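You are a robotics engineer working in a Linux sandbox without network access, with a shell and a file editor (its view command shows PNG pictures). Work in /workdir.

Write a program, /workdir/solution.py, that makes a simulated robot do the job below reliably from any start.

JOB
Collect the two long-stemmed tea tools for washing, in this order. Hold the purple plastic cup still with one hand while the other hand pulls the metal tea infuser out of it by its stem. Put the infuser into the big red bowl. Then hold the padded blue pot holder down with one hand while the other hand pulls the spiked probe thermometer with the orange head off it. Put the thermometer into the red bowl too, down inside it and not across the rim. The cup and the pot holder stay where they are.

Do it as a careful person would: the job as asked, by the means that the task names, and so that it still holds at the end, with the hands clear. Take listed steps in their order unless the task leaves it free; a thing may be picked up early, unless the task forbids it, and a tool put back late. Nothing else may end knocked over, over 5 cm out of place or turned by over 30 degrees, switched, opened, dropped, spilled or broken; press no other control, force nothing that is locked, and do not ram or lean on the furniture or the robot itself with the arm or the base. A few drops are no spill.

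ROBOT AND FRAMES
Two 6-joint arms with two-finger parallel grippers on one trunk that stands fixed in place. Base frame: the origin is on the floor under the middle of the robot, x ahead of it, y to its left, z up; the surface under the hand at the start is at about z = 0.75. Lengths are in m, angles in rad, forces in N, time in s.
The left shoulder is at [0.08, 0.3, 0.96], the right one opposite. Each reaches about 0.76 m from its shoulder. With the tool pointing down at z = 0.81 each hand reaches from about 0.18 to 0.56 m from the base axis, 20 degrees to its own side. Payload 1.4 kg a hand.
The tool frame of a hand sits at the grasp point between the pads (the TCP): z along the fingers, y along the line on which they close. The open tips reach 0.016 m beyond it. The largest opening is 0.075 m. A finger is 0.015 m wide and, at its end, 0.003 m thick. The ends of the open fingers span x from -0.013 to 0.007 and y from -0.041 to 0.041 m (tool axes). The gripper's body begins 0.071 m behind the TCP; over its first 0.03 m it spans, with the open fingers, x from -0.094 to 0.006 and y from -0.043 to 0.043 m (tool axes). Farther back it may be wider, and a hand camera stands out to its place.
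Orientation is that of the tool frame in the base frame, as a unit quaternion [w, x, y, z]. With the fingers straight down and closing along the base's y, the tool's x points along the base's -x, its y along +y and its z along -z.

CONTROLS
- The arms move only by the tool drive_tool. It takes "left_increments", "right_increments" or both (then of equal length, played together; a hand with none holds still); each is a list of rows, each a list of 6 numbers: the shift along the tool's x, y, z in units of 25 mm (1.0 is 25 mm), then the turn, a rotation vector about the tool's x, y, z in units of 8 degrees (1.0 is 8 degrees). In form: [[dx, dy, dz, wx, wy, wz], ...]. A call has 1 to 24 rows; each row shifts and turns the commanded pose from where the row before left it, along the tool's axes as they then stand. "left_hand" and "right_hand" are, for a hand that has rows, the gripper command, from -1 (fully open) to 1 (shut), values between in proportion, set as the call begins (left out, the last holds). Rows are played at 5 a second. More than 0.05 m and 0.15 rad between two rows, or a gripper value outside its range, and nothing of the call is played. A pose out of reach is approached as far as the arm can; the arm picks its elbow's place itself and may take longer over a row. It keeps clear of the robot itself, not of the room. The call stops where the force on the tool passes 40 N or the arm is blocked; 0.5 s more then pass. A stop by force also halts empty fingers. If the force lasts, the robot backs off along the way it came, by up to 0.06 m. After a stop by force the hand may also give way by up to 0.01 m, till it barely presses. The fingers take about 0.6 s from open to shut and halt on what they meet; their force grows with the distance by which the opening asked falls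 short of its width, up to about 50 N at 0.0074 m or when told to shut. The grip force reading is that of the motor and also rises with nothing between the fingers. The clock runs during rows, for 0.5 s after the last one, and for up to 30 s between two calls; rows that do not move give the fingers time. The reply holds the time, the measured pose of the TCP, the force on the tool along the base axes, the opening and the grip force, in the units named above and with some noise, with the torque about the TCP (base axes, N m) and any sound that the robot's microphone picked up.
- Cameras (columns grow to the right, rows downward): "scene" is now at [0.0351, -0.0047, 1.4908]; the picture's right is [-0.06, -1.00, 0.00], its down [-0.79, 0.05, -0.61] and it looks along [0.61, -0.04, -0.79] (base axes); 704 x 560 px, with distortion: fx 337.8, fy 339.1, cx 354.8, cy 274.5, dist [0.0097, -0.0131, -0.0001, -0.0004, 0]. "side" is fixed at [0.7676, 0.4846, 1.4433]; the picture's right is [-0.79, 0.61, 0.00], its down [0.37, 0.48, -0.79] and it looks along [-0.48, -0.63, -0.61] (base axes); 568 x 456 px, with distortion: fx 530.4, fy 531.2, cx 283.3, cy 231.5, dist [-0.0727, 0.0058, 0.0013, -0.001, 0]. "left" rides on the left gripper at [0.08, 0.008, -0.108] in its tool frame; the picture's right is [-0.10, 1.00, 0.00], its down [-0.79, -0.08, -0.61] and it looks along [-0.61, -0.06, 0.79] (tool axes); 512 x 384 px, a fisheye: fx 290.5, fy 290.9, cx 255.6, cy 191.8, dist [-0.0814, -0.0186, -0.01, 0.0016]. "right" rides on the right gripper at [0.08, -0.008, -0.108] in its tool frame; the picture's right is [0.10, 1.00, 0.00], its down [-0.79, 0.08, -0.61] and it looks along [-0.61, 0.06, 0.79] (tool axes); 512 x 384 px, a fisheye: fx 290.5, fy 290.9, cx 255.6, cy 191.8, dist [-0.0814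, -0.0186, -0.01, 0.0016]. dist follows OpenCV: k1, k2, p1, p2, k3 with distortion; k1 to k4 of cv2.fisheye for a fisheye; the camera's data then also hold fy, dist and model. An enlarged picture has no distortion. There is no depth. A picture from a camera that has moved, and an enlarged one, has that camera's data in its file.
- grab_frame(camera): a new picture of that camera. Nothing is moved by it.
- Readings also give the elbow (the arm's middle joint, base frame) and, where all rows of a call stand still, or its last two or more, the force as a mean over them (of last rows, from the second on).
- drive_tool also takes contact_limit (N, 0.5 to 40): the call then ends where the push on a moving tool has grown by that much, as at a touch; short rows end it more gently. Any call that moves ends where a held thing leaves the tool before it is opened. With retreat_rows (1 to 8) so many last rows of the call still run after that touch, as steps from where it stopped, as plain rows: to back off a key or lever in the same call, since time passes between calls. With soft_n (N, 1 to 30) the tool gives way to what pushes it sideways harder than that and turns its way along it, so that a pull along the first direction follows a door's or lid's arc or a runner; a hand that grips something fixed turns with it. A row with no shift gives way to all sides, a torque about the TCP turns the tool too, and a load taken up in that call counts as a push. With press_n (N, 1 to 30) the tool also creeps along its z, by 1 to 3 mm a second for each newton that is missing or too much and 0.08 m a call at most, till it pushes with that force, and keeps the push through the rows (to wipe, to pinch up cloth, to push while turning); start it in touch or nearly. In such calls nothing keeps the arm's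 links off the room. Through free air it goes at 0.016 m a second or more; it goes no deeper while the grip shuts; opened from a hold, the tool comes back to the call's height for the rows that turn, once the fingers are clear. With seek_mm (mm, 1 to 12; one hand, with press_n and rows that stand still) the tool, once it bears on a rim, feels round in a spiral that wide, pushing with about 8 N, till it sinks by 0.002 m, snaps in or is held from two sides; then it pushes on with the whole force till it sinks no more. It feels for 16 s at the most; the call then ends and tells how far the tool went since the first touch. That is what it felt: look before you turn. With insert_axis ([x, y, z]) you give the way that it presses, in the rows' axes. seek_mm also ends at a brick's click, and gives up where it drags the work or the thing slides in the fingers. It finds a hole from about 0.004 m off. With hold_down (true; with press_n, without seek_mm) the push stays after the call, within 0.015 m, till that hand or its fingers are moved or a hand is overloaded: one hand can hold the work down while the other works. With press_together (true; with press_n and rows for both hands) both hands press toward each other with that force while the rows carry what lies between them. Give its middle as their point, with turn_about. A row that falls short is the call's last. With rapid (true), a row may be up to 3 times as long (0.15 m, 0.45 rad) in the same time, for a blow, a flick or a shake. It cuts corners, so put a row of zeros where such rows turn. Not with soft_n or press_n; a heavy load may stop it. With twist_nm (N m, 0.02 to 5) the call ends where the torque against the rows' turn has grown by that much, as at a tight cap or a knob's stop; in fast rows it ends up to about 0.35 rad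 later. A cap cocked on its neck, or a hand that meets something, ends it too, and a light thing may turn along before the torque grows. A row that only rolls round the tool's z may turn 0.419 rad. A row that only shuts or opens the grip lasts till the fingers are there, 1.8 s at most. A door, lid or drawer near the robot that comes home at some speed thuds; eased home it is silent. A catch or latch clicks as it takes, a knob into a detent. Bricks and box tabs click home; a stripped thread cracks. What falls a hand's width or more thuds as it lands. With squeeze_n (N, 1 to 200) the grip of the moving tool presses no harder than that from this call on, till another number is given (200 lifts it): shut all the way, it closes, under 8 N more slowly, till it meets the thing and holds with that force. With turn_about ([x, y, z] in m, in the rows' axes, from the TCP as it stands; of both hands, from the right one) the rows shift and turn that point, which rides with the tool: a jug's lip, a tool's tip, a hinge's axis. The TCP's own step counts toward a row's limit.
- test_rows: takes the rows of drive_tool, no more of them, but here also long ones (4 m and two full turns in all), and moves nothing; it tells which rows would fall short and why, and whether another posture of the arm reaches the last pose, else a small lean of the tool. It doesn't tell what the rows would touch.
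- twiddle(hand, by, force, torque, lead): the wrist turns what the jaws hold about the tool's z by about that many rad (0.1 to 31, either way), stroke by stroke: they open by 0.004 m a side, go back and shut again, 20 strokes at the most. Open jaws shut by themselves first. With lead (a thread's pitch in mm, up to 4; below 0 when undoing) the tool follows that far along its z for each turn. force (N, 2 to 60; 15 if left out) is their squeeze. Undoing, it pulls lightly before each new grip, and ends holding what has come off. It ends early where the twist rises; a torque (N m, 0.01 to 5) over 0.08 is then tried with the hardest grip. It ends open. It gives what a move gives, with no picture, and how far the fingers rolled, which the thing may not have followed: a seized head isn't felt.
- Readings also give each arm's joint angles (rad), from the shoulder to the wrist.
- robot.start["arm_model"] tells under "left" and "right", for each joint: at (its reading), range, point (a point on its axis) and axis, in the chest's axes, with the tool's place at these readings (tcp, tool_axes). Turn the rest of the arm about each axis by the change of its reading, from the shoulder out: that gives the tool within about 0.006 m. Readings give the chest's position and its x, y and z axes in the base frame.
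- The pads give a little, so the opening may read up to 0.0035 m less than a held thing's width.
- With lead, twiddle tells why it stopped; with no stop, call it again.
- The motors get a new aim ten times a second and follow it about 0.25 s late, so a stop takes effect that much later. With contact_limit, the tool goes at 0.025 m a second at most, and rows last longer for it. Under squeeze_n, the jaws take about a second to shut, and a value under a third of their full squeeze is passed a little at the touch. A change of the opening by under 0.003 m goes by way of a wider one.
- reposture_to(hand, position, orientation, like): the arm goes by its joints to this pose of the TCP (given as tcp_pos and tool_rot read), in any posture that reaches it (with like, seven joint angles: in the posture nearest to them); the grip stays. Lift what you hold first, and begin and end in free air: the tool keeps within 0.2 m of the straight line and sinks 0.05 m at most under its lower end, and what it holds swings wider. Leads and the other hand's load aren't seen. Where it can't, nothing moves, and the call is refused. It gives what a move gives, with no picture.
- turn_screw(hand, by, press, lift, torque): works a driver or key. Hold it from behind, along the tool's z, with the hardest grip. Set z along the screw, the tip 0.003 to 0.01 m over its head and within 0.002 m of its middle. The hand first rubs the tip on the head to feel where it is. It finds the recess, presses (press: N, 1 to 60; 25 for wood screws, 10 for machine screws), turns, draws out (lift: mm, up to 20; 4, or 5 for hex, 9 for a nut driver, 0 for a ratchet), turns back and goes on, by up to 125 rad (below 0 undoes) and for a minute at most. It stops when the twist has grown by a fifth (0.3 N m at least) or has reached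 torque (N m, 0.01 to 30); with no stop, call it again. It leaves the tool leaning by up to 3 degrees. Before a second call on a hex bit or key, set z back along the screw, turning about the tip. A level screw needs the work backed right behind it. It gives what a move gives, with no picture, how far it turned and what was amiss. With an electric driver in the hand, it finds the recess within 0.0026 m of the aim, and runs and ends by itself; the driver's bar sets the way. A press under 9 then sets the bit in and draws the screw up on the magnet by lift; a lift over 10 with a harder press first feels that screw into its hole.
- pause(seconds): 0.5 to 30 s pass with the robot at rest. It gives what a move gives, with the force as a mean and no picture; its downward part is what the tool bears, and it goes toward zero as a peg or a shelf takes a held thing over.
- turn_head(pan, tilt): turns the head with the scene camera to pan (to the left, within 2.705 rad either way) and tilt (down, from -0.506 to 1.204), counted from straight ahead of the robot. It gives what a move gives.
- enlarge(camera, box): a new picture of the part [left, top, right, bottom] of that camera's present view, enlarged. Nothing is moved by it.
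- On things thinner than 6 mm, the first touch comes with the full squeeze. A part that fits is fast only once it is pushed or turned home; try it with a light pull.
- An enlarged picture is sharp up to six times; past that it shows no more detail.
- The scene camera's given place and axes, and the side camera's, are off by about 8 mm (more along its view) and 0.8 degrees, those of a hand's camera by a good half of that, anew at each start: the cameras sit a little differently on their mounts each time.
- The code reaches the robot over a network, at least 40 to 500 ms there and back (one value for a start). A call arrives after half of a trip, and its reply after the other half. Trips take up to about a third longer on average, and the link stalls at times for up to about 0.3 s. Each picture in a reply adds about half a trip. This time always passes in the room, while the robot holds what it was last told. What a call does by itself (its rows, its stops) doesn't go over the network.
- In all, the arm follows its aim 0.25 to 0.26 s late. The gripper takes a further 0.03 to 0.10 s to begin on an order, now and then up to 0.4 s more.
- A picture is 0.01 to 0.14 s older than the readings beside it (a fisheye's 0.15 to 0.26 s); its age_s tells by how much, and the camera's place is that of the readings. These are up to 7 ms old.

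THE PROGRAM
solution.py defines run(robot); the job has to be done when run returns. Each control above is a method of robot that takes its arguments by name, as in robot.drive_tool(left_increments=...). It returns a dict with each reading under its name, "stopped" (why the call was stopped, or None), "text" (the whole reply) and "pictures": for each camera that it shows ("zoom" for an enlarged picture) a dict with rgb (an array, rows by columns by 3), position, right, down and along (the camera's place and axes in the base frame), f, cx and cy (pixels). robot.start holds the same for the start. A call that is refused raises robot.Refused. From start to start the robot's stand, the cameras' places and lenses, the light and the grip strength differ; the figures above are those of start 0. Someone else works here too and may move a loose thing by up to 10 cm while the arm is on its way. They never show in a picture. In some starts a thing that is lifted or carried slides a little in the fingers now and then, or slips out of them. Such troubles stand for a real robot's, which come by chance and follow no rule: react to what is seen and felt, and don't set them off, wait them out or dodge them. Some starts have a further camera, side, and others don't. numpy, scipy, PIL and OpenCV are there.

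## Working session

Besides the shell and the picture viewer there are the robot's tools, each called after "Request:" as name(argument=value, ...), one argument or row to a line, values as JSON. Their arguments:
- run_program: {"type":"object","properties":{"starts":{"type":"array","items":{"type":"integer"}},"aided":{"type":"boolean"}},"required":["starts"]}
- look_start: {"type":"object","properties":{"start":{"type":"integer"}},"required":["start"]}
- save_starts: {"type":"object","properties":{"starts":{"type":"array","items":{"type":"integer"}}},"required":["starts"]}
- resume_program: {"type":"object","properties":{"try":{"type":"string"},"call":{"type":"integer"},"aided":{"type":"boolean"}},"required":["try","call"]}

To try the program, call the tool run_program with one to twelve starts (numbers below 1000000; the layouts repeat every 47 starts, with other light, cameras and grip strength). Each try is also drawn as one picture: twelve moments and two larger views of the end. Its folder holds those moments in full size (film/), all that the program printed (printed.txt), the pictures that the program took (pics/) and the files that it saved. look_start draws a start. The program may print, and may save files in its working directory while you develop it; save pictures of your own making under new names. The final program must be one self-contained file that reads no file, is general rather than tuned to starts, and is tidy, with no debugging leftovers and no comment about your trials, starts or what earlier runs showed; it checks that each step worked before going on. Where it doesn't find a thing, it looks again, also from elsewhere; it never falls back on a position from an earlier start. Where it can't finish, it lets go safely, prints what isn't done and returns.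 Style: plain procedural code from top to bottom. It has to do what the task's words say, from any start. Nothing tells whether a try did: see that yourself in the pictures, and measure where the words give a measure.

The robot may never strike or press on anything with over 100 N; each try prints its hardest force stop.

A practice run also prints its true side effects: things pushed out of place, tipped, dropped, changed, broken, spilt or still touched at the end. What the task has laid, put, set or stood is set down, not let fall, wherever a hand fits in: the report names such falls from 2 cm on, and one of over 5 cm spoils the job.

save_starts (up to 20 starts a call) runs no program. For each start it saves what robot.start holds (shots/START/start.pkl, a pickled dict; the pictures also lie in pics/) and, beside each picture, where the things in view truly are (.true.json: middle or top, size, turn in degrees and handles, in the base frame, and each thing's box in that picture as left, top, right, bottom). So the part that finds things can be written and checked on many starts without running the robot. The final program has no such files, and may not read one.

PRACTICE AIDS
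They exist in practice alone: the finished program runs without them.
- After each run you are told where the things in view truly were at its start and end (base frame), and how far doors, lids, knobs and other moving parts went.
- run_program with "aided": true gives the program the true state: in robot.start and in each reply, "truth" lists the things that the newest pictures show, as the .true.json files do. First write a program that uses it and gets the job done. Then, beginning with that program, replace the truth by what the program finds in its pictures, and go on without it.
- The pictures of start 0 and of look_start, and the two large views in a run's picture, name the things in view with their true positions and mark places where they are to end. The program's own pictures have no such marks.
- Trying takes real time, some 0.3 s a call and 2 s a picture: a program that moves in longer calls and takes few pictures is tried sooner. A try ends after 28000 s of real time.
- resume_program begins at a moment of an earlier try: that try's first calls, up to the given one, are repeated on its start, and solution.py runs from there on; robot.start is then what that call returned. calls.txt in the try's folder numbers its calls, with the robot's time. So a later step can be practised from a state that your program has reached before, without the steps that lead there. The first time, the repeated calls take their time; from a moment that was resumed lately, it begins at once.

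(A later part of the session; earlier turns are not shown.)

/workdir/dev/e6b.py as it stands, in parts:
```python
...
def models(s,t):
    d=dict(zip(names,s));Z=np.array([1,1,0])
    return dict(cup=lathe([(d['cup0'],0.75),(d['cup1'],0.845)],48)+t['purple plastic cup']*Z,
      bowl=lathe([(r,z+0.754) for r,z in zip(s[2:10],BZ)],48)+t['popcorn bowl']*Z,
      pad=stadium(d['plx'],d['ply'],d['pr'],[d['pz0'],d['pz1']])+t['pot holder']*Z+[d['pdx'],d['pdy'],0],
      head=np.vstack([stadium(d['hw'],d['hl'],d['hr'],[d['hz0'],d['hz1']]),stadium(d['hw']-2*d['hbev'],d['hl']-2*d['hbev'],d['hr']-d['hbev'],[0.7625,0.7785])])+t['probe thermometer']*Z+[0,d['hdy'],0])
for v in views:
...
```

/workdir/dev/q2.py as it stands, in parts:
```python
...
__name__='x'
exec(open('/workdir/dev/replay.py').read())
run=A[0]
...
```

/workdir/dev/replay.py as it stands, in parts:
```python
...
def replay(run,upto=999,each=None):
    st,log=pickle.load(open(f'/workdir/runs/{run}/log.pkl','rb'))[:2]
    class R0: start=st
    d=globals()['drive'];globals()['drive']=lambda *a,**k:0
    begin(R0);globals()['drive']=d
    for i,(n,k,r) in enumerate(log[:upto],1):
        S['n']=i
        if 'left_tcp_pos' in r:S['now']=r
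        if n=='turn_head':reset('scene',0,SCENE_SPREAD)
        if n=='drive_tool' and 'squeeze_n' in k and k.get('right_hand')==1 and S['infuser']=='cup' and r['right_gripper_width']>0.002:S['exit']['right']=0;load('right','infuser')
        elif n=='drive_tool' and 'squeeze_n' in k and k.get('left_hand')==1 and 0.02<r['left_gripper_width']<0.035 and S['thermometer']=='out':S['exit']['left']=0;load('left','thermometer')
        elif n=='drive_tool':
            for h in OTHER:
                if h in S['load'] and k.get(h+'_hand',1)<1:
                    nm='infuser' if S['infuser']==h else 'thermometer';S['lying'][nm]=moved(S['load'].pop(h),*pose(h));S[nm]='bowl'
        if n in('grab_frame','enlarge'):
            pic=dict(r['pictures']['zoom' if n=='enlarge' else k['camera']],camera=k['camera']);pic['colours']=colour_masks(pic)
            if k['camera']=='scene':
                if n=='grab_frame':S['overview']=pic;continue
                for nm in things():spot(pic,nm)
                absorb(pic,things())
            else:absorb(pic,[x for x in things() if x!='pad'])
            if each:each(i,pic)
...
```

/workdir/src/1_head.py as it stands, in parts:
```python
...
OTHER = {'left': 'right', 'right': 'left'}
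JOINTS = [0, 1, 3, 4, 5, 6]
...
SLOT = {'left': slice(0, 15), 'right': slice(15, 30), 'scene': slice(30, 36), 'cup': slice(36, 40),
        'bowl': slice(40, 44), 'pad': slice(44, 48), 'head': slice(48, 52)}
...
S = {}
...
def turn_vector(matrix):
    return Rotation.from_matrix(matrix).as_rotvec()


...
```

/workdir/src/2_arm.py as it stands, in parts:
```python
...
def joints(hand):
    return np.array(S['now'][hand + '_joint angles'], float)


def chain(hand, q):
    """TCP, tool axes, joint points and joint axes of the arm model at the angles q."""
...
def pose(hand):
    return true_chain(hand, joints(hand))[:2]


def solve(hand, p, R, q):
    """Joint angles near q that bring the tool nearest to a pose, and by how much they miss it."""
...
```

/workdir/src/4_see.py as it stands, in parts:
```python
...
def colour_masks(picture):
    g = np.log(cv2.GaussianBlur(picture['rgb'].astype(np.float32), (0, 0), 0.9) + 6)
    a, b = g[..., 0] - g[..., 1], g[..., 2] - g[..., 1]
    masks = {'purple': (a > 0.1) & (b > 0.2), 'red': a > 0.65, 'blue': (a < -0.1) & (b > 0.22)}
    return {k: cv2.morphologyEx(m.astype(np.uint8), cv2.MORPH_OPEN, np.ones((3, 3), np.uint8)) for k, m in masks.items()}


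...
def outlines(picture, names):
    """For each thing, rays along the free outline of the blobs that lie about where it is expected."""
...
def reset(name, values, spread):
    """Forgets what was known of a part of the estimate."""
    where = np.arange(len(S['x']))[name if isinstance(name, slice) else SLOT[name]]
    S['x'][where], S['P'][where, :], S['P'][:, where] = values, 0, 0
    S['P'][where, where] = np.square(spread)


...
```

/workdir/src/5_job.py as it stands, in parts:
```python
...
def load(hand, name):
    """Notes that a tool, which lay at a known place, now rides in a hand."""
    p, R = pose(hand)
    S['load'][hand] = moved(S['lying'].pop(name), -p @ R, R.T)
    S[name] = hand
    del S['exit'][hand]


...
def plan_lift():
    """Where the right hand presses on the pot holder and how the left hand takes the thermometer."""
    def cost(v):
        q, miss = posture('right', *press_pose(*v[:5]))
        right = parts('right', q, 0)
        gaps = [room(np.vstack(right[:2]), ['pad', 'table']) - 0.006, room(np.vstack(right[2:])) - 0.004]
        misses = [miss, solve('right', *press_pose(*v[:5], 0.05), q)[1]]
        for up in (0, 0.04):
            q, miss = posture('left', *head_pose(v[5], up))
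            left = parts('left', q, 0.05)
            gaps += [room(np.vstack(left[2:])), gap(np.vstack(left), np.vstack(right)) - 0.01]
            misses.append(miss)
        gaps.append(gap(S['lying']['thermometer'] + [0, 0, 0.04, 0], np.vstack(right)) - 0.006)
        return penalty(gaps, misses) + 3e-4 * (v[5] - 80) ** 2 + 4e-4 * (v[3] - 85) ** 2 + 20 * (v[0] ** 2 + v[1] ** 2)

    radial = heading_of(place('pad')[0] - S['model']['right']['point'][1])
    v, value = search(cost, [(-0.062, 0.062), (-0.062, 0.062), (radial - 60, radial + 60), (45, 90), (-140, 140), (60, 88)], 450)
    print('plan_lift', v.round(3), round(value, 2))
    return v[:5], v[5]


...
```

View /workdir/dev/m.png

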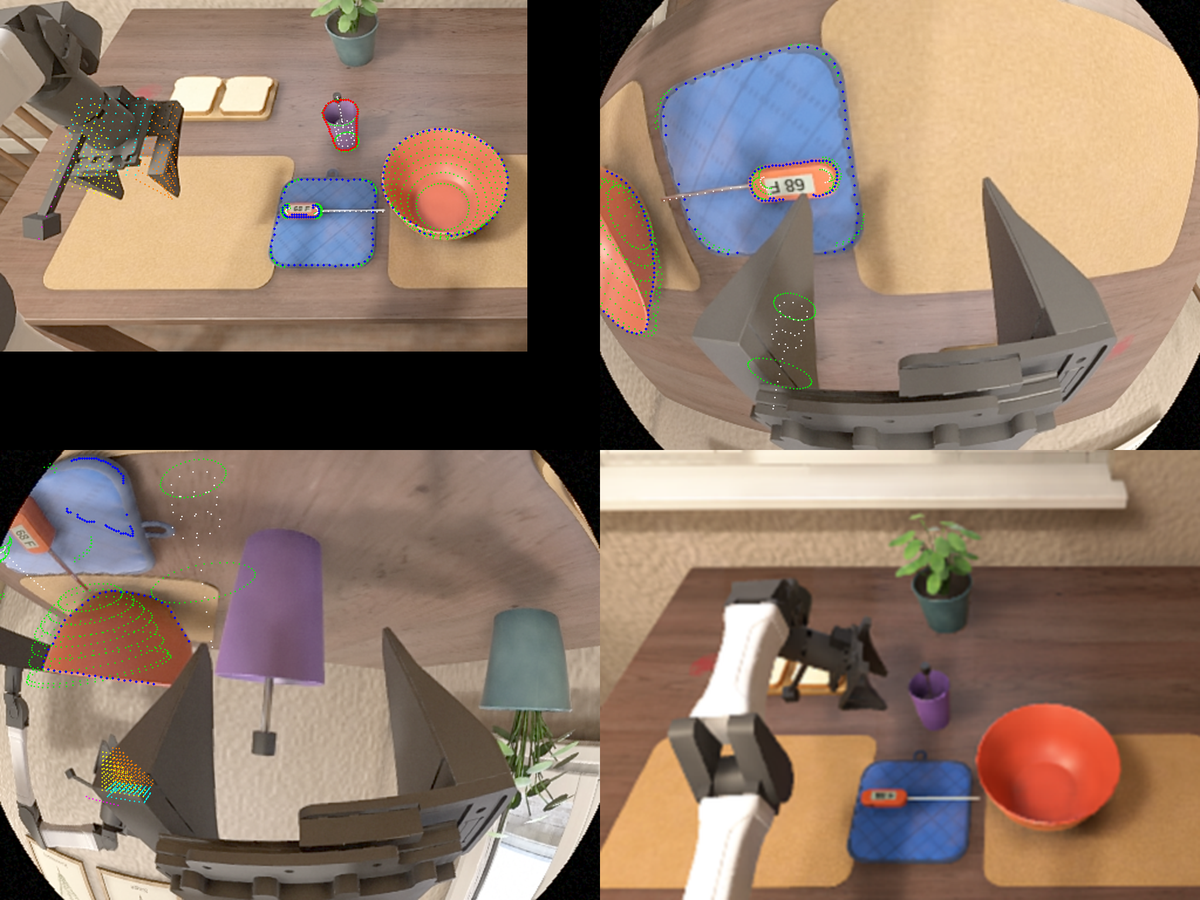

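```bash
cd /workdir && cat > dev/q3.py <<'E'
"""free camera fits against the true things"""
import sys;A=sys.argv[1:];sys.argv=sys.argv[:1]
__name__='x'
exec(open('/workdir/dev/replay.py').read())
fit=_fit
def truth_set(tr):
    t={x['name']:x for x in tr if 'centre' in x}
    c=t['purple plastic cup']['centre'];b=t['popcorn bowl']['centre'];h=t['probe thermometer']['centre'];p=t['pot holder']['centre']
    reset('cup',[c[0],c[1],0.75,0],[5e-4]*4);reset('bowl',[b[0],b[1],0.754,0],[5e-4]*4);reset('head',[h[0],h[1]+0.058,0.762,-np.pi/2],[5e-4,5e-4,5e-4,0.01]);reset('pad',[p[0]-0.0105,p[1],0.75,0],[1e-3]*4)
for run in A:
    st,log=pickle.load(open(f'runs/{run}/log.pkl','rb'))[:2];print(run)
    replay(run,0);tr={}
    for t in st['truth']:
        if 'centre' in t:tr[t['name']]=t
    items=[(0,h,st['pictures'][h],st) for h in OTHER];now=st
    for i,(n,k,r) in enumerate(log,1):
        if 'left_tcp_pos' in r:now=r
        if n=='grab_frame' and k['camera'] in OTHER:items.append((i,k['camera'],r['pictures'][k['camera']],now))
    for i,h,pic,now in items:
        S['now']=now;pic=dict(pic,camera=h);pic['colours']=colour_masks(pic);best=None
        q=joints(h)
        for e in (0,0.12,0.24):
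            truth_set(tr.values());reset(h,0,[1e-5]*9+[0.05]*3+[0.15]*3);S['x'][SLOT[h]][2]=e
            seen=outlines(pic,['cup','bowl','head'])
            if not seen:continue
            r=fit(pic,seen,S['P']);score=r[0]-20*len(seen)
            if best is None or score<best[0]:best=score,r,seen
        if best is None or len(best[2])<2:continue
        S['x']=best[1][1];p,R=pose(h);p0,R0,pts,ax=chain(h,q)
        sd=np.sqrt(np.diag(best[1][2])[SLOT[h]][9:])
        J=np.vstack([np.cross(ax,p0-pts).T,ax.T]);dq=np.linalg.solve(J,np.r_[p-p0,turn_vector(R@R0.T)])
        print(i,h[0],'q',q[JOINTS].round(2),'dp',((p-p0)*1000).round(),'dR',np.degrees(turn_vector(R@R0.T)).round(1),'dq',dq.round(2),'elb',((np.array(now[h+'_elbow'])-pts[2])*1000).round(),'c',round(best[1][0]),''.join(n[0] for n in best[2]),'sd %.1f %.1f'%(sd[:3].max()*1000,np.degrees(sd[3:].max())))
E
python3 dev/q3.py 008_start2 008_start0 007_start0 007_start1 2>&1 | cut -c1-220
```

```text
008_start2
0 l q [-0.    0.46  1.63  1.04  1.57 -0.  ] dp [-3.  0.  6.] dR [0.3 4.9 1.8] dq [-0.    0.06 -0.1   0.13  0.01  0.03] elb [ 0.  0. -0.] c 6 bh sd 4.1 1.0
0 r q [-0.    0.47  1.63  1.04  1.57 -0.  ] dp [ -6. -11.  15.] dR [ 3.   4.1 -3.4] dq [-0.06  0.03 -0.09  0.13 -0.05  0.  ] elb [ 0. -0.  0.] c 34 cb sd 4.6 1.5
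8 l q [-0.06  1.17  0.41  1.14  0.74 -1.19] dp [-42.  -1. -72.] dR [-1.7 16.9  0.8] dq [-0.01  0.09  0.04  0.16 -0.01  0.02] elb [ 1.  1. -0.] c 8 cb sd 1.3 0.4
15 l q [-0.06  1.09  0.39  1.15  0.7  -1.46] dp [-33.   1. -70.] dR [-2.1 14.7  0.7] dq [-0.01 -0.07  0.34 -0.02 -0.02  0.02] elb [0. 0. 0.] c 10 cb sd 1.5 0.5
23 l q [-0.08  1.    0.46  1.12  0.73 -1.49] dp [-26.   0. -71.] dR [-2.6 14.5  0.6] dq [-0.01  0.05  0.1   0.09 -0.02  0.02] elb [-0. -0. -1.] c 8 cb sd 1.8 0.5
008_start0
0 l q [-0.    0.46  1.63  1.04  1.58 -0.  ] dp [-0.  1.  3.] dR [ 0.5  1.7 -0.4] dq [ 0.    0.02 -0.04  0.05  0.01 -0.  ] elb [-0.  0. -0.] c 11 cbh sd 4.3 0.5
0 r q [-0.    0.47  1.63  1.04  1.56 -0.  ] dp [-4. -1.  1.] dR [ 1.9 -0.6 -5.1] dq [-0.03 -0.02  0.03 -0.02 -0.03  0.06] elb [-0.  0.  0.] c 28 cb sd 4.0 0.8
8 l q [ 0.11  1.16  0.44  1.15  0.76 -1.15] dp [-13.   4. -26.] dR [ 1.1  6.  -0.4] dq [-0.    0.13 -0.18  0.17  0.   -0.02] elb [-0. -0.  1.] c 15 cbh sd 1.2 0.3
10 l q [ 0.1   1.17  0.81  0.73  0.47 -1.19] dp [16. -2. 14.] dR [ 0.7 -1.3 -0.8] dq [ 0.    0.09 -0.24  0.16  0.01 -0.03] elb [-0. -1.  0.] c 8 cb sd 1.5 0.5
17 l q [ 0.13  1.15  0.5   1.13  0.77 -1.17] dp [-4.  3. -8.] dR [ 0.8  2.8 -0.4] dq [-0.    0.1  -0.19  0.15  0.   -0.02] elb [0. 0. 0.] c 14 cbh sd 1.1 0.3
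19 l q [ 0.09  1.28  0.58  0.97  0.46 -1.29] dp [ 0.  1. -3.] dR [ 1.   2.3 -0.6] dq [ 0.    0.12 -0.25  0.2   0.01 -0.03] elb [0. 0. 0.] c 9 cb sd 1.2 0.4
22 r q [ 0.56  0.21  1.63  0.61  1.55 -0.02] dp [-2. -1.  2.] dR [ 2.2  1.7 -2.6] dq [-0.01 -0.   -0.    0.01 -0.02  0.06] elb [ 1.  0. -0.] c 7 cb sd 3.1 0.7
35 l q [ 0.09  1.13  0.46  1.14  0.73 -1.32] dp [ -8.   4. -20.] dR [ 1.   4.9 -0.4] dq [-0.    0.14 -0.23  0.19  0.   -0.02] elb [-0.  0. -0.] c 17 cbh sd 1.2 0.3
37 l q [ 0.09  1.35  0.42  1.04  0.45 -1.36] dp [ -8.   1. -11.] dR [ 1.1  3.6 -0.6] dq [ 0.    0.13 -0.24  0.2   0.01 -0.03] elb [-0. -0.  0.] c 9 cb sd 1.3 0.5
40 r q [ 0.56  0.22  1.63  0.59  1.56 -0.08] dp [-3. -0.  1.] dR [ 2.1  1.1 -2.6] dq [-0.   -0.01  0.01 -0.   -0.01  0.06] elb [-1. -0.  0.] c 10 cb sd 3.1 0.7
42 r q [ 0.27  1.15  0.41  1.    0.66 -0.93] dp [-6. -3.  7.] dR [-0.6  2.2 -1.8] dq [ 0.   -0.04  0.05  0.    0.02  0.04] elb [-0. -0.  0.] c 6 cb sd 3.6 1.4
007_start0
0 l q [-0.    0.46  1.63  1.04  1.58 -0.  ] dp [-0.  1.  3.] dR [ 0.5  1.7 -0.4] dq [ 0.    0.02 -0.04  0.05  0.01 -0.  ] elb [-0.  0. -0.] c 11 cbh sd 4.3 0.5
0 r q [-0.    0.47  1.63  1.04  1.56 -0.  ] dp [-4. -1.  1.] dR [ 1.9 -0.6 -5.1] dq [-0.03 -0.02  0.03 -0.02 -0.03  0.06] elb [-0.  0.  0.] c 28 cb sd 4.0 0.8
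8 l q [ 0.1   1.12  0.39  1.38  0.83 -1.43] dp [-15.   3. -26.] dR [ 1.   6.5 -0.5] dq [-0.    0.13 -0.18  0.17  0.   -0.02] elb [-0. -1. -0.] c 14 cbh sd 1.3 0.3
10 l q [ 0.13  1.19  0.82  0.8   0.44 -1.21] dp [13.  3. 10.] dR [ 0.5 -0.6 -0.3] dq [-0.01  0.08 -0.2   0.14  0.01 -0.03] elb [ 0.  0. -0.] c 10 cb sd 1.1 0.4
13 l q [ 0.1   1.02  0.44  1.4   0.79 -1.52] dp [ -6.  -1. -13.] dR [ 0.5  3.3 -0.6] dq [ 0.    0.09 -0.13  0.11 -0.   -0.01] elb [ 0. -0. -0.] c 13 cbh sd 1.6 0.3
15 l q [ 0.12  1.24  0.73  0.96  0.45 -1.34] dp [ 2.  5. -3.] dR [ 0.6  1.9 -0.1] dq [-0.01  0.07 -0.15  0.13  0.   -0.03] elb [-1. -0.  0.] c 10 cb sd 0.9 0.4
18 l q [ 0.1   1.05  0.48  1.42  0.8  -1.49] dp [-3.  0. -8.] dR [ 0.4  2.5 -0.7] dq [ 0.    0.11 -0.2   0.14  0.   -0.02] elb [-0.  0. -0.] c 13 cbh sd 1.5 0.3
20 l q [ 0.13  1.14  0.84  0.78  0.52 -1.24] dp [ 3.  4. -4.] dR [ 0.9  2.2 -0.4] dq [-0.01  0.08 -0.16  0.15  0.01 -0.03] elb [ 0. -0.  1.] c 10 cb sd 1.1 0.4
22 l q [ 0.16  1.3   0.65  0.87  0.48 -1.28] dp [ 2.  7. -4.] dR [0.9 1.8 0.1] dq [-0.01  0.08 -0.16  0.14  0.01 -0.03] elb [ 1. -0. -0.] c 21 cb sd 0.9 0.4
25 l q [ 0.1   1.05  0.48  1.42  0.8  -1.48] dp [-3. -0. -6.] dR [ 0.4  2.3 -0.8] dq [ 0.    0.11 -0.2   0.14  0.   -0.02] elb [-0.  0.  0.] c 14 cbh sd 1.5 0.3
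27 l q [ 0.13  1.15  0.87  0.76  0.5  -1.23] dp [ 2.  4. -5.] dR [ 0.9  2.1 -0.4] dq [-0.01  0.08 -0.15  0.14  0.01 -0.03] elb [ 0. -0. -0.] c 8 cb sd 1.0 0.4
29 l q [ 0.16  1.34  0.57  0.93  0.48 -1.28] dp [-0.  7. -1.] dR [ 0.9  2.  -0.1] dq [-0.01  0.09 -0.19  0.17  0.01 -0.03] elb [-0.  0. -0.] c 18 cb sd 0.9 0.4
32 l q [ 0.1   1.14  0.33  1.38  0.8  -1.48] dp [-7. -1. -9.] dR [ 0.2  1.7 -1. ] dq [ 0.   -0.    0.03  0.01 -0.   -0.02] elb [-0. -0.  0.] c 13 cbh sd 1.4 0.3
34 l q [ 0.13  1.1   1.04  0.79  0.48 -1.22] dp [26.  2. 20.] dR [ 0.1 -3.7 -0.1] dq [-0.01  0.04 -0.17  0.09  0.01 -0.03] elb [-0. -0. -0.] c 10 cb sd 1.0 0.4
007_start1
0 l q [-0.    0.46  1.62  1.05  1.58 -0.  ] dp [-1. -1.  3.] dR [ 0.5 -0.2  1.9] dq [ 0.   -0.01  0.    0.01  0.01  0.04] elb [-0.  0. -0.] c 8 bh sd 4.0 0.9
8 l q [-0.09  1.13  0.38  1.49  0.82 -1.43] dp [-0.  2.  1.] dR [-0.7  0.7  1.3] dq [-0.01 -0.01  0.01 -0.01 -0.01  0.02] elb [-0. -0.  0.] c 13 cbh sd 1.5 0.3
10 l q [-0.04  1.41  0.48  0.93  0.46 -1.2 ] dp [-2.  5.  1.] dR [0.6 1.9 1.4] dq [-0.01 -0.02  0.02  0.    0.02  0.03] elb [-0.  0.  0.] c 14 cb sd 0.9 0.5
12 l q [-0.02  1.36  0.55  0.76  0.43 -1.1 ] dp [-1.  6.  0.] dR [0.5 2.3 1.2] dq [-0.01  0.02 -0.05  0.06  0.01  0.02] elb [-0.  0.  0.] c 11 cb sd 0.9 0.5
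16 l q [ 0.02  1.35  0.6   0.64  0.46 -1.01] dp [-2.  2.  0.] dR [0.1 1.9 0.9] dq [-0.   -0.01  0.    0.01  0.01  0.03] elb [ 0. -0. -0.] c 22 cb sd 0.9 0.5
19 r q [0.73 0.64 1.08 0.74 1.72 0.18] dp [-0. -7. -7.] dR [-2.4  1.  -0.8] dq [-0.    0.02 -0.03  0.05  0.02 -0.  ] elb [-0.  0.  0.] c 29 cbh sd 2.0 0.4
39 r q [ 0.63  1.07  0.44  1.43  1.41 -1.43] dp [  1. -10.  -3.] dR [-0.8  1.9 -2. ] dq [-0.02  0.07 -0.13  0.09 -0.01  0.02] elb [ 0.  0. -0.] c 20 cb sd 1.9 0.7
42 r q [ 0.63  1.09  0.43  1.43  1.42 -1.43] dp [  2. -12.  -4.] dR [-0.9  1.7 -2.2] dq [-0.02  0.06 -0.1   0.08 -0.    0.02] elb [-1.  0. -0.] c 20 cb sd 1.8 0.6
44 r q [ 0.63  1.    0.78  1.34  1.42 -1.44] dp [ 4. -9. -1.] dR [-1.2  2.5 -1.3] dq [-0.02  0.07 -0.13  0.11 -0.01  0.  ] elb [1. 0. 0.] c 12 cb sd 1.5 0.6
51 r q [ 0.62  0.99  0.69  1.36  1.42 -1.44] dp [ 2. -9. -2.] dR [-1.2  1.9 -1.9] dq [-0.02  0.05 -0.1   0.08  0.    0.02] elb [ 1.  0. -0.] c 16 cb sd 1.6 0.6
57 r q [1.12 1.16 0.66 0.86 2.31 1.  ] dp [8. 1. 3.] dR [-1.8  1.7 -3.1] dq [-0.01  0.18 -0.39  0.29  0.01  0.06] elb [ 0.  0. -0.] c 15 cb sd 4.7 1.0
63 l q [ 0.19  0.65  1.39  1.07  1.48 -1.42] dp [1. 6. 7.] dR [0.2 0.5 2. ] dq [-0.01  0.   -0.04  0.04  0.    0.02] elb [-1. -0. -0.] c 53 cbh sd 2.7 0.7
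65 l q [ 0.24  0.72  1.47  0.9   1.5  -1.37] dp [0. 6. 5.] dR [0.1 0.3 2.5] dq [-0.01 -0.   -0.02  0.02  0.    0.03] elb [ 0.  0. -0.] c 51 cbh sd 2.0 0.5
67 l q [ 0.27  0.81  1.5   0.82  1.5  -1.33] dp [-1.  3. -1.] dR [-1.7 -1.1  3.9] dq [-0.02 -0.02  0.04 -0.05 -0.02  0.05] elb [-0. -0. -0.] c 20 ch sd 1.5 0.8
69 l q [ 0.27  0.82  1.5   0.81  1.5  -1.33] dp [0. 4. 1.] dR [-1.  -0.8  3.4] dq [-0.01 -0.02  0.02 -0.03 -0.01  0.04] elb [ 1. -0. -0.] c 18 ch sd 1.5 0.8
71 l q [ 0.21  0.75  1.49  0.92  1.5  -1.38] dp [  8. -24. -28.] dR [-3.1 -5.5  6.9] dq [ 0.04  0.01  0.1  -0.22 -0.04  0.16] elb [-0.  1.  0.] c 43 ch sd 1.5 0.8
76 l q [0.76 1.07 0.45 1.4  1.74 0.85] dp [ 0.  4. -2.] dR [ 0.4 -0.6  0.7] dq [-0.   -0.06  0.13 -0.07  0.01  0.01] elb [-0. -0.  1.] c 21 cb sd 1.5 0.5
78 l q [0.76 1.05 0.75 1.11 1.75 0.85] dp [-3.  3. -2.] dR [ 0.3 -0.3  0.1] dq [ 0.   -0.03  0.07 -0.04  0.01  0.  ] elb [ 0. -0. -0.] c 29 cb sd 1.3 0.6
81 l q [0.74 1.03 0.52 1.32 1.69 0.74] dp [-2.  1. -2.] dR [ 0.3 -0.4  0.5] dq [ 0.   -0.04  0.09 -0.05  0.01  0.01] elb [-1.  0. -0.] c 17 cb sd 1.3 0.5
83 l q [0.74 0.99 0.87 1.01 1.69 0.74] dp [-2.  3. -1.] dR [0.6 0.1 0.4] dq [ 0.   -0.01  0.02 -0.    0.01  0.01] elb [ 0. -0.  0.] c 26 cb sd 1.3 0.6
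86 l q [0.74 1.1  0.41 1.38 1.72 0.71] dp [ 0.  3. -3.] dR [ 0.4 -0.5  0.7] dq [-0.   -0.07  0.15 -0.08  0.01  0.01] elb [0. 0. 0.] c 18 cb sd 1.3 0.5
88 l q [0.74 1.01 0.84 1.04 1.72 0.7 ] dp [-2.  4. -3.] dR [1.  0.3 0.4] dq [-0.    0.    0.01  0.01  0.01  0.  ] elb [-0. -0. -0.] c 25 cb sd 1.3 0.6
91 l q [0.75 1.05 0.51 1.34 1.74 0.8 ] dp [ 1.  4. -3.] dR [ 0.6 -0.1  0.5] dq [-0.   -0.02  0.06 -0.03  0.01  0.  ] elb [-0.  1. -0.] c 21 cb sd 1.3 0.5
93 l q [0.75 1.03 0.75 1.09 1.74 0.83] dp [-0.  5. -2.] dR [0.5 0.  0.4] dq [-0.   -0.02  0.04 -0.01  0.01  0.  ] elb [-0.  1. -0.] c 32 cb sd 1.2 0.5
97 l q [0.75 1.03 0.89 0.96 1.74 0.83] dp [-4.  6.  0.] dR [ 0.6  0.  -0.5] dq [-0.   -0.04  0.07 -0.03  0.01 -0.01] elb [-1.  0.  0.] c 10 cb sd 1.1 0.6
101 l q [0.75 1.05 0.69 1.18 1.74 0.82] dp [-4.  8. -3.] dR [ 0.7  0.  -0.5] dq [-0.   -0.05  0.11 -0.05  0.01 -0.01] elb [ 0.  0. -0.] c 25 cb sd 1.5 0.5
```

```bash
cd /workdir && cat > dev/q4.py <<'E'
import pickle,sys,numpy as np
from scipy.spatial.transform import Rotation
np.set_printoptions(suppress=True,linewidth=200,precision=3)
for run in sys.argv[1:]:
    st,log=pickle.load(open(f'runs/{run}/log.pkl','rb'))[:2];now=st;print(run)
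    for i,(n,k,r) in enumerate(log,1):
        if 'left_tcp_pos' in r:now=r;rows=k
        if n=='grab_frame' and k['camera']!='scene':
            h=k['camera'];pic=r['pictures'][h];R=Rotation.from_quat(np.roll(now[h+'_tool_rot'],-1)).as_matrix()
            print(i,h,'cam in tool',((pic['position']-np.array(now[h+'_tcp_pos']))@R*1000).round(),'along',pic['along']@R,'age',pic['age_s'],'keys',[x for x in r if x not in('text','pictures','stopped','truth')][:3],'nrows',len(rows.get(h+'_increments',[])),'t',now['t'])
E
python3 dev/q4.py 008_start2 008_start0 007_start0; cat runs/008_start2/calls.txt | cut -c1-150 | head -34
```

```text
008_start2
8 left cam in tool [  77.    9. -109.] along [-0.61  -0.058  0.79 ] age 0.208 keys ['taken'] nrows 17 t 22.5
15 left cam in tool [  77.    9. -109.] along [-0.61  -0.059  0.791] age 0.217 keys ['taken'] nrows 18 t 40.4
23 left cam in tool [  81.    7. -107.] along [-0.609 -0.06   0.791] age 0.222 keys ['taken'] nrows 18 t 60.0
008_start0
8 left cam in tool [  80.    7. -108.] along [-0.609 -0.058  0.791] age 0.211 keys ['taken'] nrows 18 t 20.8
10 left cam in tool [  80.    7. -108.] along [-0.609 -0.058  0.791] age 0.24 keys ['taken'] nrows 5 t 22.8
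17 left cam in tool [  80.    8. -108.] along [-0.609 -0.06   0.791] age 0.236 keys ['taken'] nrows 18 t 42.2
19 left cam in tool [  80.    8. -108.] along [-0.609 -0.059  0.791] age 0.216 keys ['taken'] nrows 6 t 45.1
22 right cam in tool [  80.   -8. -108.] along [-0.609  0.06   0.791] age 0.198 keys ['taken'] nrows 16 t 50.6
24 right cam in tool [  80.   -8. -108.] along [-0.61   0.061  0.79 ] age 0.182 keys ['taken'] nrows 11 t 53.8
26 right cam in tool [  80.   -8. -108.] along [-0.609  0.06   0.791] age 0.183 keys ['taken'] nrows 7 t 57.6
35 left cam in tool [  80.    8. -108.] along [-0.609 -0.058  0.791] age 0.225 keys ['taken'] nrows 19 t 81.9
37 left cam in tool [  82.    5. -107.] along [-0.608 -0.056  0.792] age 0.241 keys ['taken'] nrows 6 t 85.0
40 right cam in tool [  80.   -8. -108.] along [-0.608  0.06   0.792] age 0.191 keys ['taken'] nrows 16 t 90.4
42 right cam in tool [  80.   -8. -108.] along [-0.609  0.058  0.791] age 0.191 keys ['taken'] nrows 12 t 93.8
44 right cam in tool [  80.   -8. -108.] along [-0.61   0.061  0.79 ] age 0.196 keys ['taken'] nrows 10 t 98.4
007_start0
8 left cam in tool [  81.    8. -107.] along [-0.609 -0.06   0.791] age 0.213 keys ['taken'] nrows 18 t 16.9
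10 left cam in tool [  81.    6. -107.] along [-0.609 -0.058  0.791] age 0.216 keys ['taken'] nrows 6 t 19.2
13 left cam in tool [  80.    8. -108.] along [-0.61  -0.059  0.791] age 0.221 keys ['taken'] nrows 7 t 26.7
15 left cam in tool [  80.    7. -108.] along [-0.609 -0.059  0.791] age 0.21 keys ['taken'] nrows 8 t 31.0
18 left cam in tool [  80.    8. -108.] along [-0.608 -0.058  0.791] age 0.222 keys ['taken'] nrows 6 t 38.6
20 left cam in tool [  80.    8. -108.] along [-0.609 -0.058  0.791] age 0.233 keys ['taken'] nrows 7 t 42.4
22 left cam in tool [  80.    8. -108.] along [-0.609 -0.058  0.791] age 0.233 keys ['taken'] nrows 5 t 48.2
25 left cam in tool [  80.    8. -108.] along [-0.608 -0.059  0.792] age 0.242 keys ['taken'] nrows 7 t 56.4
27 left cam in tool [  80.    8. -108.] along [-0.608 -0.058  0.792] age 0.209 keys ['taken'] nrows 7 t 59.7
29 left cam in tool [  81.    7. -107.] along [-0.609 -0.059  0.791] age 0.222 keys ['taken'] nrows 6 t 65.4
32 left cam in tool [  80.    8. -107.] along [-0.61 -0.06  0.79] age 0.209 keys ['taken'] nrows 7 t 74.1
34 left cam in tool [  80.    7. -108.] along [-0.61  -0.056  0.79 ] age 0.236 keys ['taken'] nrows 6 t 77.7
1 3.8 s drive_tool
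2 6.5 s drive_tool
3 7.6 s turn_head
4 7.8 s grab_frame
5 8.0 s enlarge
6 18.4 s drive_tool
7 22.5 s drive_tool
8 22.6 s grab_frame
9 26.6 s drive_tool
10 27.7 s turn_head
11 27.8 s grab_frame
12 28.0 s enlarge
13 36.0 s drive_tool
14 40.4 s drive_tool
15 40.5 s grab_frame
16 41.7 s drive_tool
17 46.0 s drive_tool
18 47.1 s turn_head
19 47.2 s grab_frame
20 47.4 s enlarge
21 55.7 s drive_tool
22 60.0 s drive_tool
23 60.0 s grab_frame
24 61.6 s drive_tool
25 65.9 s drive_tool
26 67.0 s turn_head
27 67.1 s grab_frame
28 67.3 s enlarge
29 68.9 s drive_tool
30 69.0 s enlarge
```

```bash
cd /workdir && ls && wc -l src/* && cat build.sh && cat src/1_head.py src/2_arm.py
```

```text
__pycache__
build.sh
dev
pics
runs
shots
solution.py
src
src_v1
start0
  124 src/1_head.py
  101 src/2_arm.py
  171 src/3_move.py
  315 src/4_see.py
  300 src/5_job.py
   50 src/debug.py
 1061 total
#!/bin/sh
cd /workdir
cat src/[0-9]_*.py > solution.py
[ "$1" = final ] || cat src/debug.py >> solution.py
python3 -m py_compile solution.py
"""Takes the tea infuser out of the cup and the thermometer off the pot holder, and lays both in the bowl.

The arms' readings are off by some millimetres and degrees, so every picture refines one estimate that holds
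both the arms' errors and the places of the things. Hand poses are searched for against a model of the table.
"""
import cv2
import numpy as np
from scipy.spatial.distance import cdist
from scipy.spatial.transform import Rotation

UP = np.array([0.0, 0.0, 1.0])
TABLE = 0.75
MAT = 0.004
OPEN = 0.075
OTHER = {'left': 'right', 'right': 'left'}
JOINTS = [0, 1, 3, 4, 5, 6]
STIFFNESS = np.array([80, 80, 80, 10, 10, 10])

# Profiles (radius, height over the foot) and sizes of the things.
CUP = np.array([[0.0266, 0], [0.0357, 0.095]])
BOWL = np.array([[0.051, 0], [0.0675, 0.015], [0.0806, 0.03], [0.0913, 0.043], [0.097, 0.06], [0.103, 0.078],
                 [0.107, 0.096], [0.1095, 0.101]])
BOWL_INSIDE = np.array([[0, 0.007], [0.05, 0.007], [0.064, 0.017], [0.077, 0.032], [0.087, 0.045], [0.093, 0.061],
                        [0.099, 0.079], [0.104, 0.101]])
PAD_SIDE, PAD_TOP = 0.184, 0.012
PROBE_TIP = 0.154
INFUSER_LENGTH, STEM_GRIP = 0.14, 0.108

# Where each unknown lies in the estimate. An arm has six joint offsets, a shift of its base and a small shift and
# turn that hold only near its last picture. A thing has x, y, the height of its foot and its turn.
SLOT = {'left': slice(0, 15), 'right': slice(15, 30), 'scene': slice(30, 36), 'cup': slice(36, 40),
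        'bowl': slice(40, 44), 'pad': slice(44, 48), 'head': slice(48, 52)}
ARM_SPREAD = np.array([0.015, 0.015, 0.02, 0.045, 0.04, 0.045, 0.007, 0.004, 0.004] + [0.0012] * 3 + [0.006] * 3)
SCENE_SPREAD = np.array([0.008, 0.008, 0.01, 0.015, 0.015, 0.015])
FOOT = {'cup': TABLE, 'bowl': TABLE + MAT, 'pad': TABLE, 'head': TABLE + PAD_TOP}
ROUGH = {'cup': 0.0005, 'bowl': 0.001, 'pad': 0.004, 'head': 0.0006}
COLOUR = {'cup': 'purple', 'bowl': 'red', 'pad': 'blue', 'head': 'red'}

S = {}


class Trouble(Exception):
    """A step that did not work."""


# ---------------------------------------------------------------- geometry

def unit(v):
    return np.asarray(v, float) / np.linalg.norm(v)


def turn(vector):
    return cv2.Rodrigues(np.asarray(vector, float))[0]


def turn_vector(matrix):
    return Rotation.from_matrix(matrix).as_rotvec()


def level(heading):
    return np.array([np.cos(np.radians(heading)), np.sin(np.radians(heading)), 0.0])


def heading_of(v):
    return np.degrees(np.arctan2(v[1], v[0]))


def frame(heading, pitch, roll=0.0):
    """Tool axes that point along a heading and down by a pitch (degrees). Unrolled, the camera is underneath."""
    z = level(heading) * np.cos(np.radians(pitch)) - UP * np.sin(np.radians(pitch))
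    y = level(heading + 90)
    return np.column_stack([np.cross(y, z), y, z]) @ turn([0, 0, np.radians(roll)])


def lathe(profile, n=48):
    a = np.arange(n) * 2 * np.pi / n
    return np.vstack([np.column_stack([r * np.cos(a), r * np.sin(a), np.full(n, z)]) for r, z in profile])


def slab(length, width, corner, heights):
    a = (np.arange(32) + 0.5) * np.pi / 16
    x = np.sign(np.cos(a)) * (length / 2 - corner) + corner * np.cos(a)
    y = np.sign(np.sin(a)) * (width / 2 - corner) + corner * np.sin(a)
    return np.vstack([np.column_stack([x, y, np.full(32, z)]) for z in heights])


def rod(a, b, radius, n):
    return np.column_stack([np.linspace(a, b, n), np.full(n, radius)])


def balls(points, radius):
    return np.column_stack([points, np.full(len(points), radius)])


def moved(spheres, p, R):
    return np.column_stack([spheres[:, :3] @ R.T + p, spheres[:, 3]])


def gap(a, b):
    return (cdist(a[:, :3], b[:, :3]) - a[:, 3:] - b[:, 3]).min()


def from_profile(points, foot, profile):
    """Distance of points from the wall of a round thing."""
    q = np.column_stack([np.hypot(*(points[:, :2] - foot[:2]).T), points[:, 2] - foot[2]])[:, None] - profile[:-1]
    edge = np.diff(profile, axis=0)
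    t = np.clip((q * edge).sum(2) / (edge * edge).sum(1), 0, 1)
    return np.linalg.norm(q - t[..., None] * edge, axis=2).min(1)


SHAPE = {'cup': lathe(CUP), 'bowl': lathe(BOWL), 'pad': slab(PAD_SIDE, PAD_SIDE, 0.034, [0.005, 0.009]),
         'head': np.vstack([slab(0.0756, 0.0274, 0.0128, [0.004, 0.0123]), slab(0.068, 0.02, 0.009, [0.0005, 0.0165])])}

# Both tools as spheres, lying along x: the infuser from its basket's end, the thermometer from its head's middle.
INFUSER = np.vstack([balls(lathe([(0.018, h) for h in (0.002, 0.023, 0.044)], 10)[:, [2, 0, 1]], 0.002),
                     rod([0.05, 0, 0], [0.12, 0, 0], 0.003, 8), rod([0.13, 0, 0], [0.134, 0, 0], 0.009, 2)])
THERMOMETER = np.vstack([balls(slab(0.06, 0.012, 0.0055, [0])[::2], 0.008),
                         rod([0.04, 0, 0], [PROBE_TIP - 0.002, 0, 0], 0.002, 12)])


def place(name):
    x, y, z, yaw = S['x'][SLOT[name]]
    return np.array([x, y, z]), turn([0, 0, yaw])


# ---------------------------------------------------------------- the arms and the room they need

def joints(hand):
    return np.array(S['now'][hand + '_joint angles'], float)


def chain(hand, q):
    """TCP, tool axes, joint points and joint axes of the arm model at the angles q."""
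    model = S['model'][hand]
    R, t, points, axes = np.eye(3), S['chest'], [], []
    for k in JOINTS:
        points.append(R @ model['point'][k] + t)
        axes.append(R @ model['axis'][k])
        R = R @ turn(model['axis'][k] * (q[k] - model['at'][k]))
        t = points[-1] - R @ model['point'][k]
    return R @ model['tcp'] + t, R @ model['tool_axes'].T, np.array(points), np.array(axes)


def true_chain(hand, q, x=None):
    error = (S['x'] if x is None else x)[SLOT[hand]]
    p, R, points, axes = chain(hand, q + np.insert(error[:6], 2, 0))
    return p + error[6:9] + error[9:12], turn(error[12:]) @ R, points + error[6:9], axes


def pose(hand):
    return true_chain(hand, joints(hand))[:2]


def solve(hand, p, R, q):
    """Joint angles near q that bring the tool nearest to a pose, and by how much they miss it."""
    low, high = S['model'][hand]['range'].T + np.array([[0.06], [-0.06]])
    low[2:6], high[2], high[5] = [0, 0.42, low[4], 0.25], 0, 2.9
    q = np.clip(q, low, high)
    for _ in range(20):
        high[4] = 1.45 - 0.35 * abs(q[5] - 1.57)
        at, axes_now, points, axes = true_chain(hand, q)
        error = np.r_[p - at, 0.2 * cv2.Rodrigues(R @ axes_now.T)[0][:, 0]]
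        J = np.insert(np.vstack([np.cross(axes, at - points).T, 0.2 * axes.T]), 2, 0, axis=1)
        for _ in range(2):
            step = np.linalg.solve(J.T @ J + 1e-5 * np.eye(7), J.T @ error)
            J[:, ((q <= low) & (step < 0)) | ((q >= high) & (step > 0))] = 0
        after = np.clip(q + step * min(1, 0.5 / (np.abs(step).max() + 1e-9)), low, high)
        if np.abs(after - q).max() < 5e-4:
            break
        q = after
    return q, np.linalg.norm(error)


def finger():
    points = []
    for z in np.linspace(0.0145, -0.067, 10):
        edge, thick = np.interp(z, [-0.058, 0.016], [-0.094, -0.011]), np.interp(z, [-0.058, 0.016], [0.025, 0.003])
        for x in np.linspace(edge + 0.0015, 0.0075, 2 + int((0.009 - edge) / 0.012)):
            points += [[x, y, z] for y in ([0.0015, thick - 0.0015] if thick > 0.005 else [thick / 2])]
    return balls(np.array(points), 0.002)


FINGER = finger()
RAILS = balls(np.array([[x, y, z] for x in np.linspace(-0.089, 0.003, 9) for y in np.linspace(-0.04, 0.04, 8)
                        for z in (-0.071, -0.087) if z > -0.08 or abs(y) > 0.039 or abs(x + 0.043) > 0.045]), 0.006)
MOTOR = rod([-0.044, 0, -0.11], [-0.044, 0, -0.19], 0.035, 4)
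LENS = np.vstack([rod([-0.01, 0, -0.118], [0.075, 0, -0.118], 0.008, 9), [[0.086, 0, -0.116, 0.016]]])


def parts(hand, q, opening):
    """The arm as groups of spheres: two fingers, rails, motor, camera, three links and what the hand holds."""
    p, R, points, _ = true_chain(hand, q)
    one = FINGER + [0, opening / 2, 0, 0]
    lens = LENS + np.outer(np.linspace(0, 1, len(LENS)), [0, S['eye'][hand]['position'][1], 0, 0])
    groups = [moved(g, p, R) for g in (one, one * [1, -1, 1, 1], RAILS, MOTOR, lens)]
    groups += [rod(points[1], points[2], 0.05, 5), rod(points[2], points[3], 0.045, 7), rod(points[3], points[4], 0.04, 3)]
    return groups + ([moved(S['load'][hand], p, R)] if hand in S['load'] else [])


def body(hand, q=None, opening=None):
    return np.vstack(parts(hand, joints(hand) if q is None else q,
                           S['now'][hand + '_gripper_width'] if opening is None else opening))


def room(spheres, skip=()):
    """The least distance of spheres from the table and the things on it."""
    spheres = spheres[spheres[:, 2] - spheres[:, 3] < TABLE + 0.19]
    if not len(spheres):
        return 0.04
    P, away = spheres[:, :3], [np.full(len(spheres), 0.08)]
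    if 'table' not in skip:
        away.append(P[:, 2] - TABLE - MAT)
    if 'bowl' not in skip:
        foot = place('bowl')[0]
        away.append(from_profile(P, foot, np.vstack([[0, 0.004], BOWL[1:]]) - [0.002, 0]) - 0.003)
    if 'cup' not in skip:
        foot = place('cup')[0]
        away.append(from_profile(P, foot, CUP))
    if 'pad' not in skip:
        foot, R = place('pad')
        out = np.abs((P - foot) @ R) - [PAD_SIDE / 2, PAD_SIDE / 2, PAD_TOP]
        away.append(np.linalg.norm(np.maximum(out, 0), axis=1) + np.minimum(out.max(1), 0))
    least = (np.min(away, 0) - spheres[:, 3]).min()
    return min([least, 0.04] + [gap(spheres, s) for name, s in S['lying'].items() if name not in skip])
```

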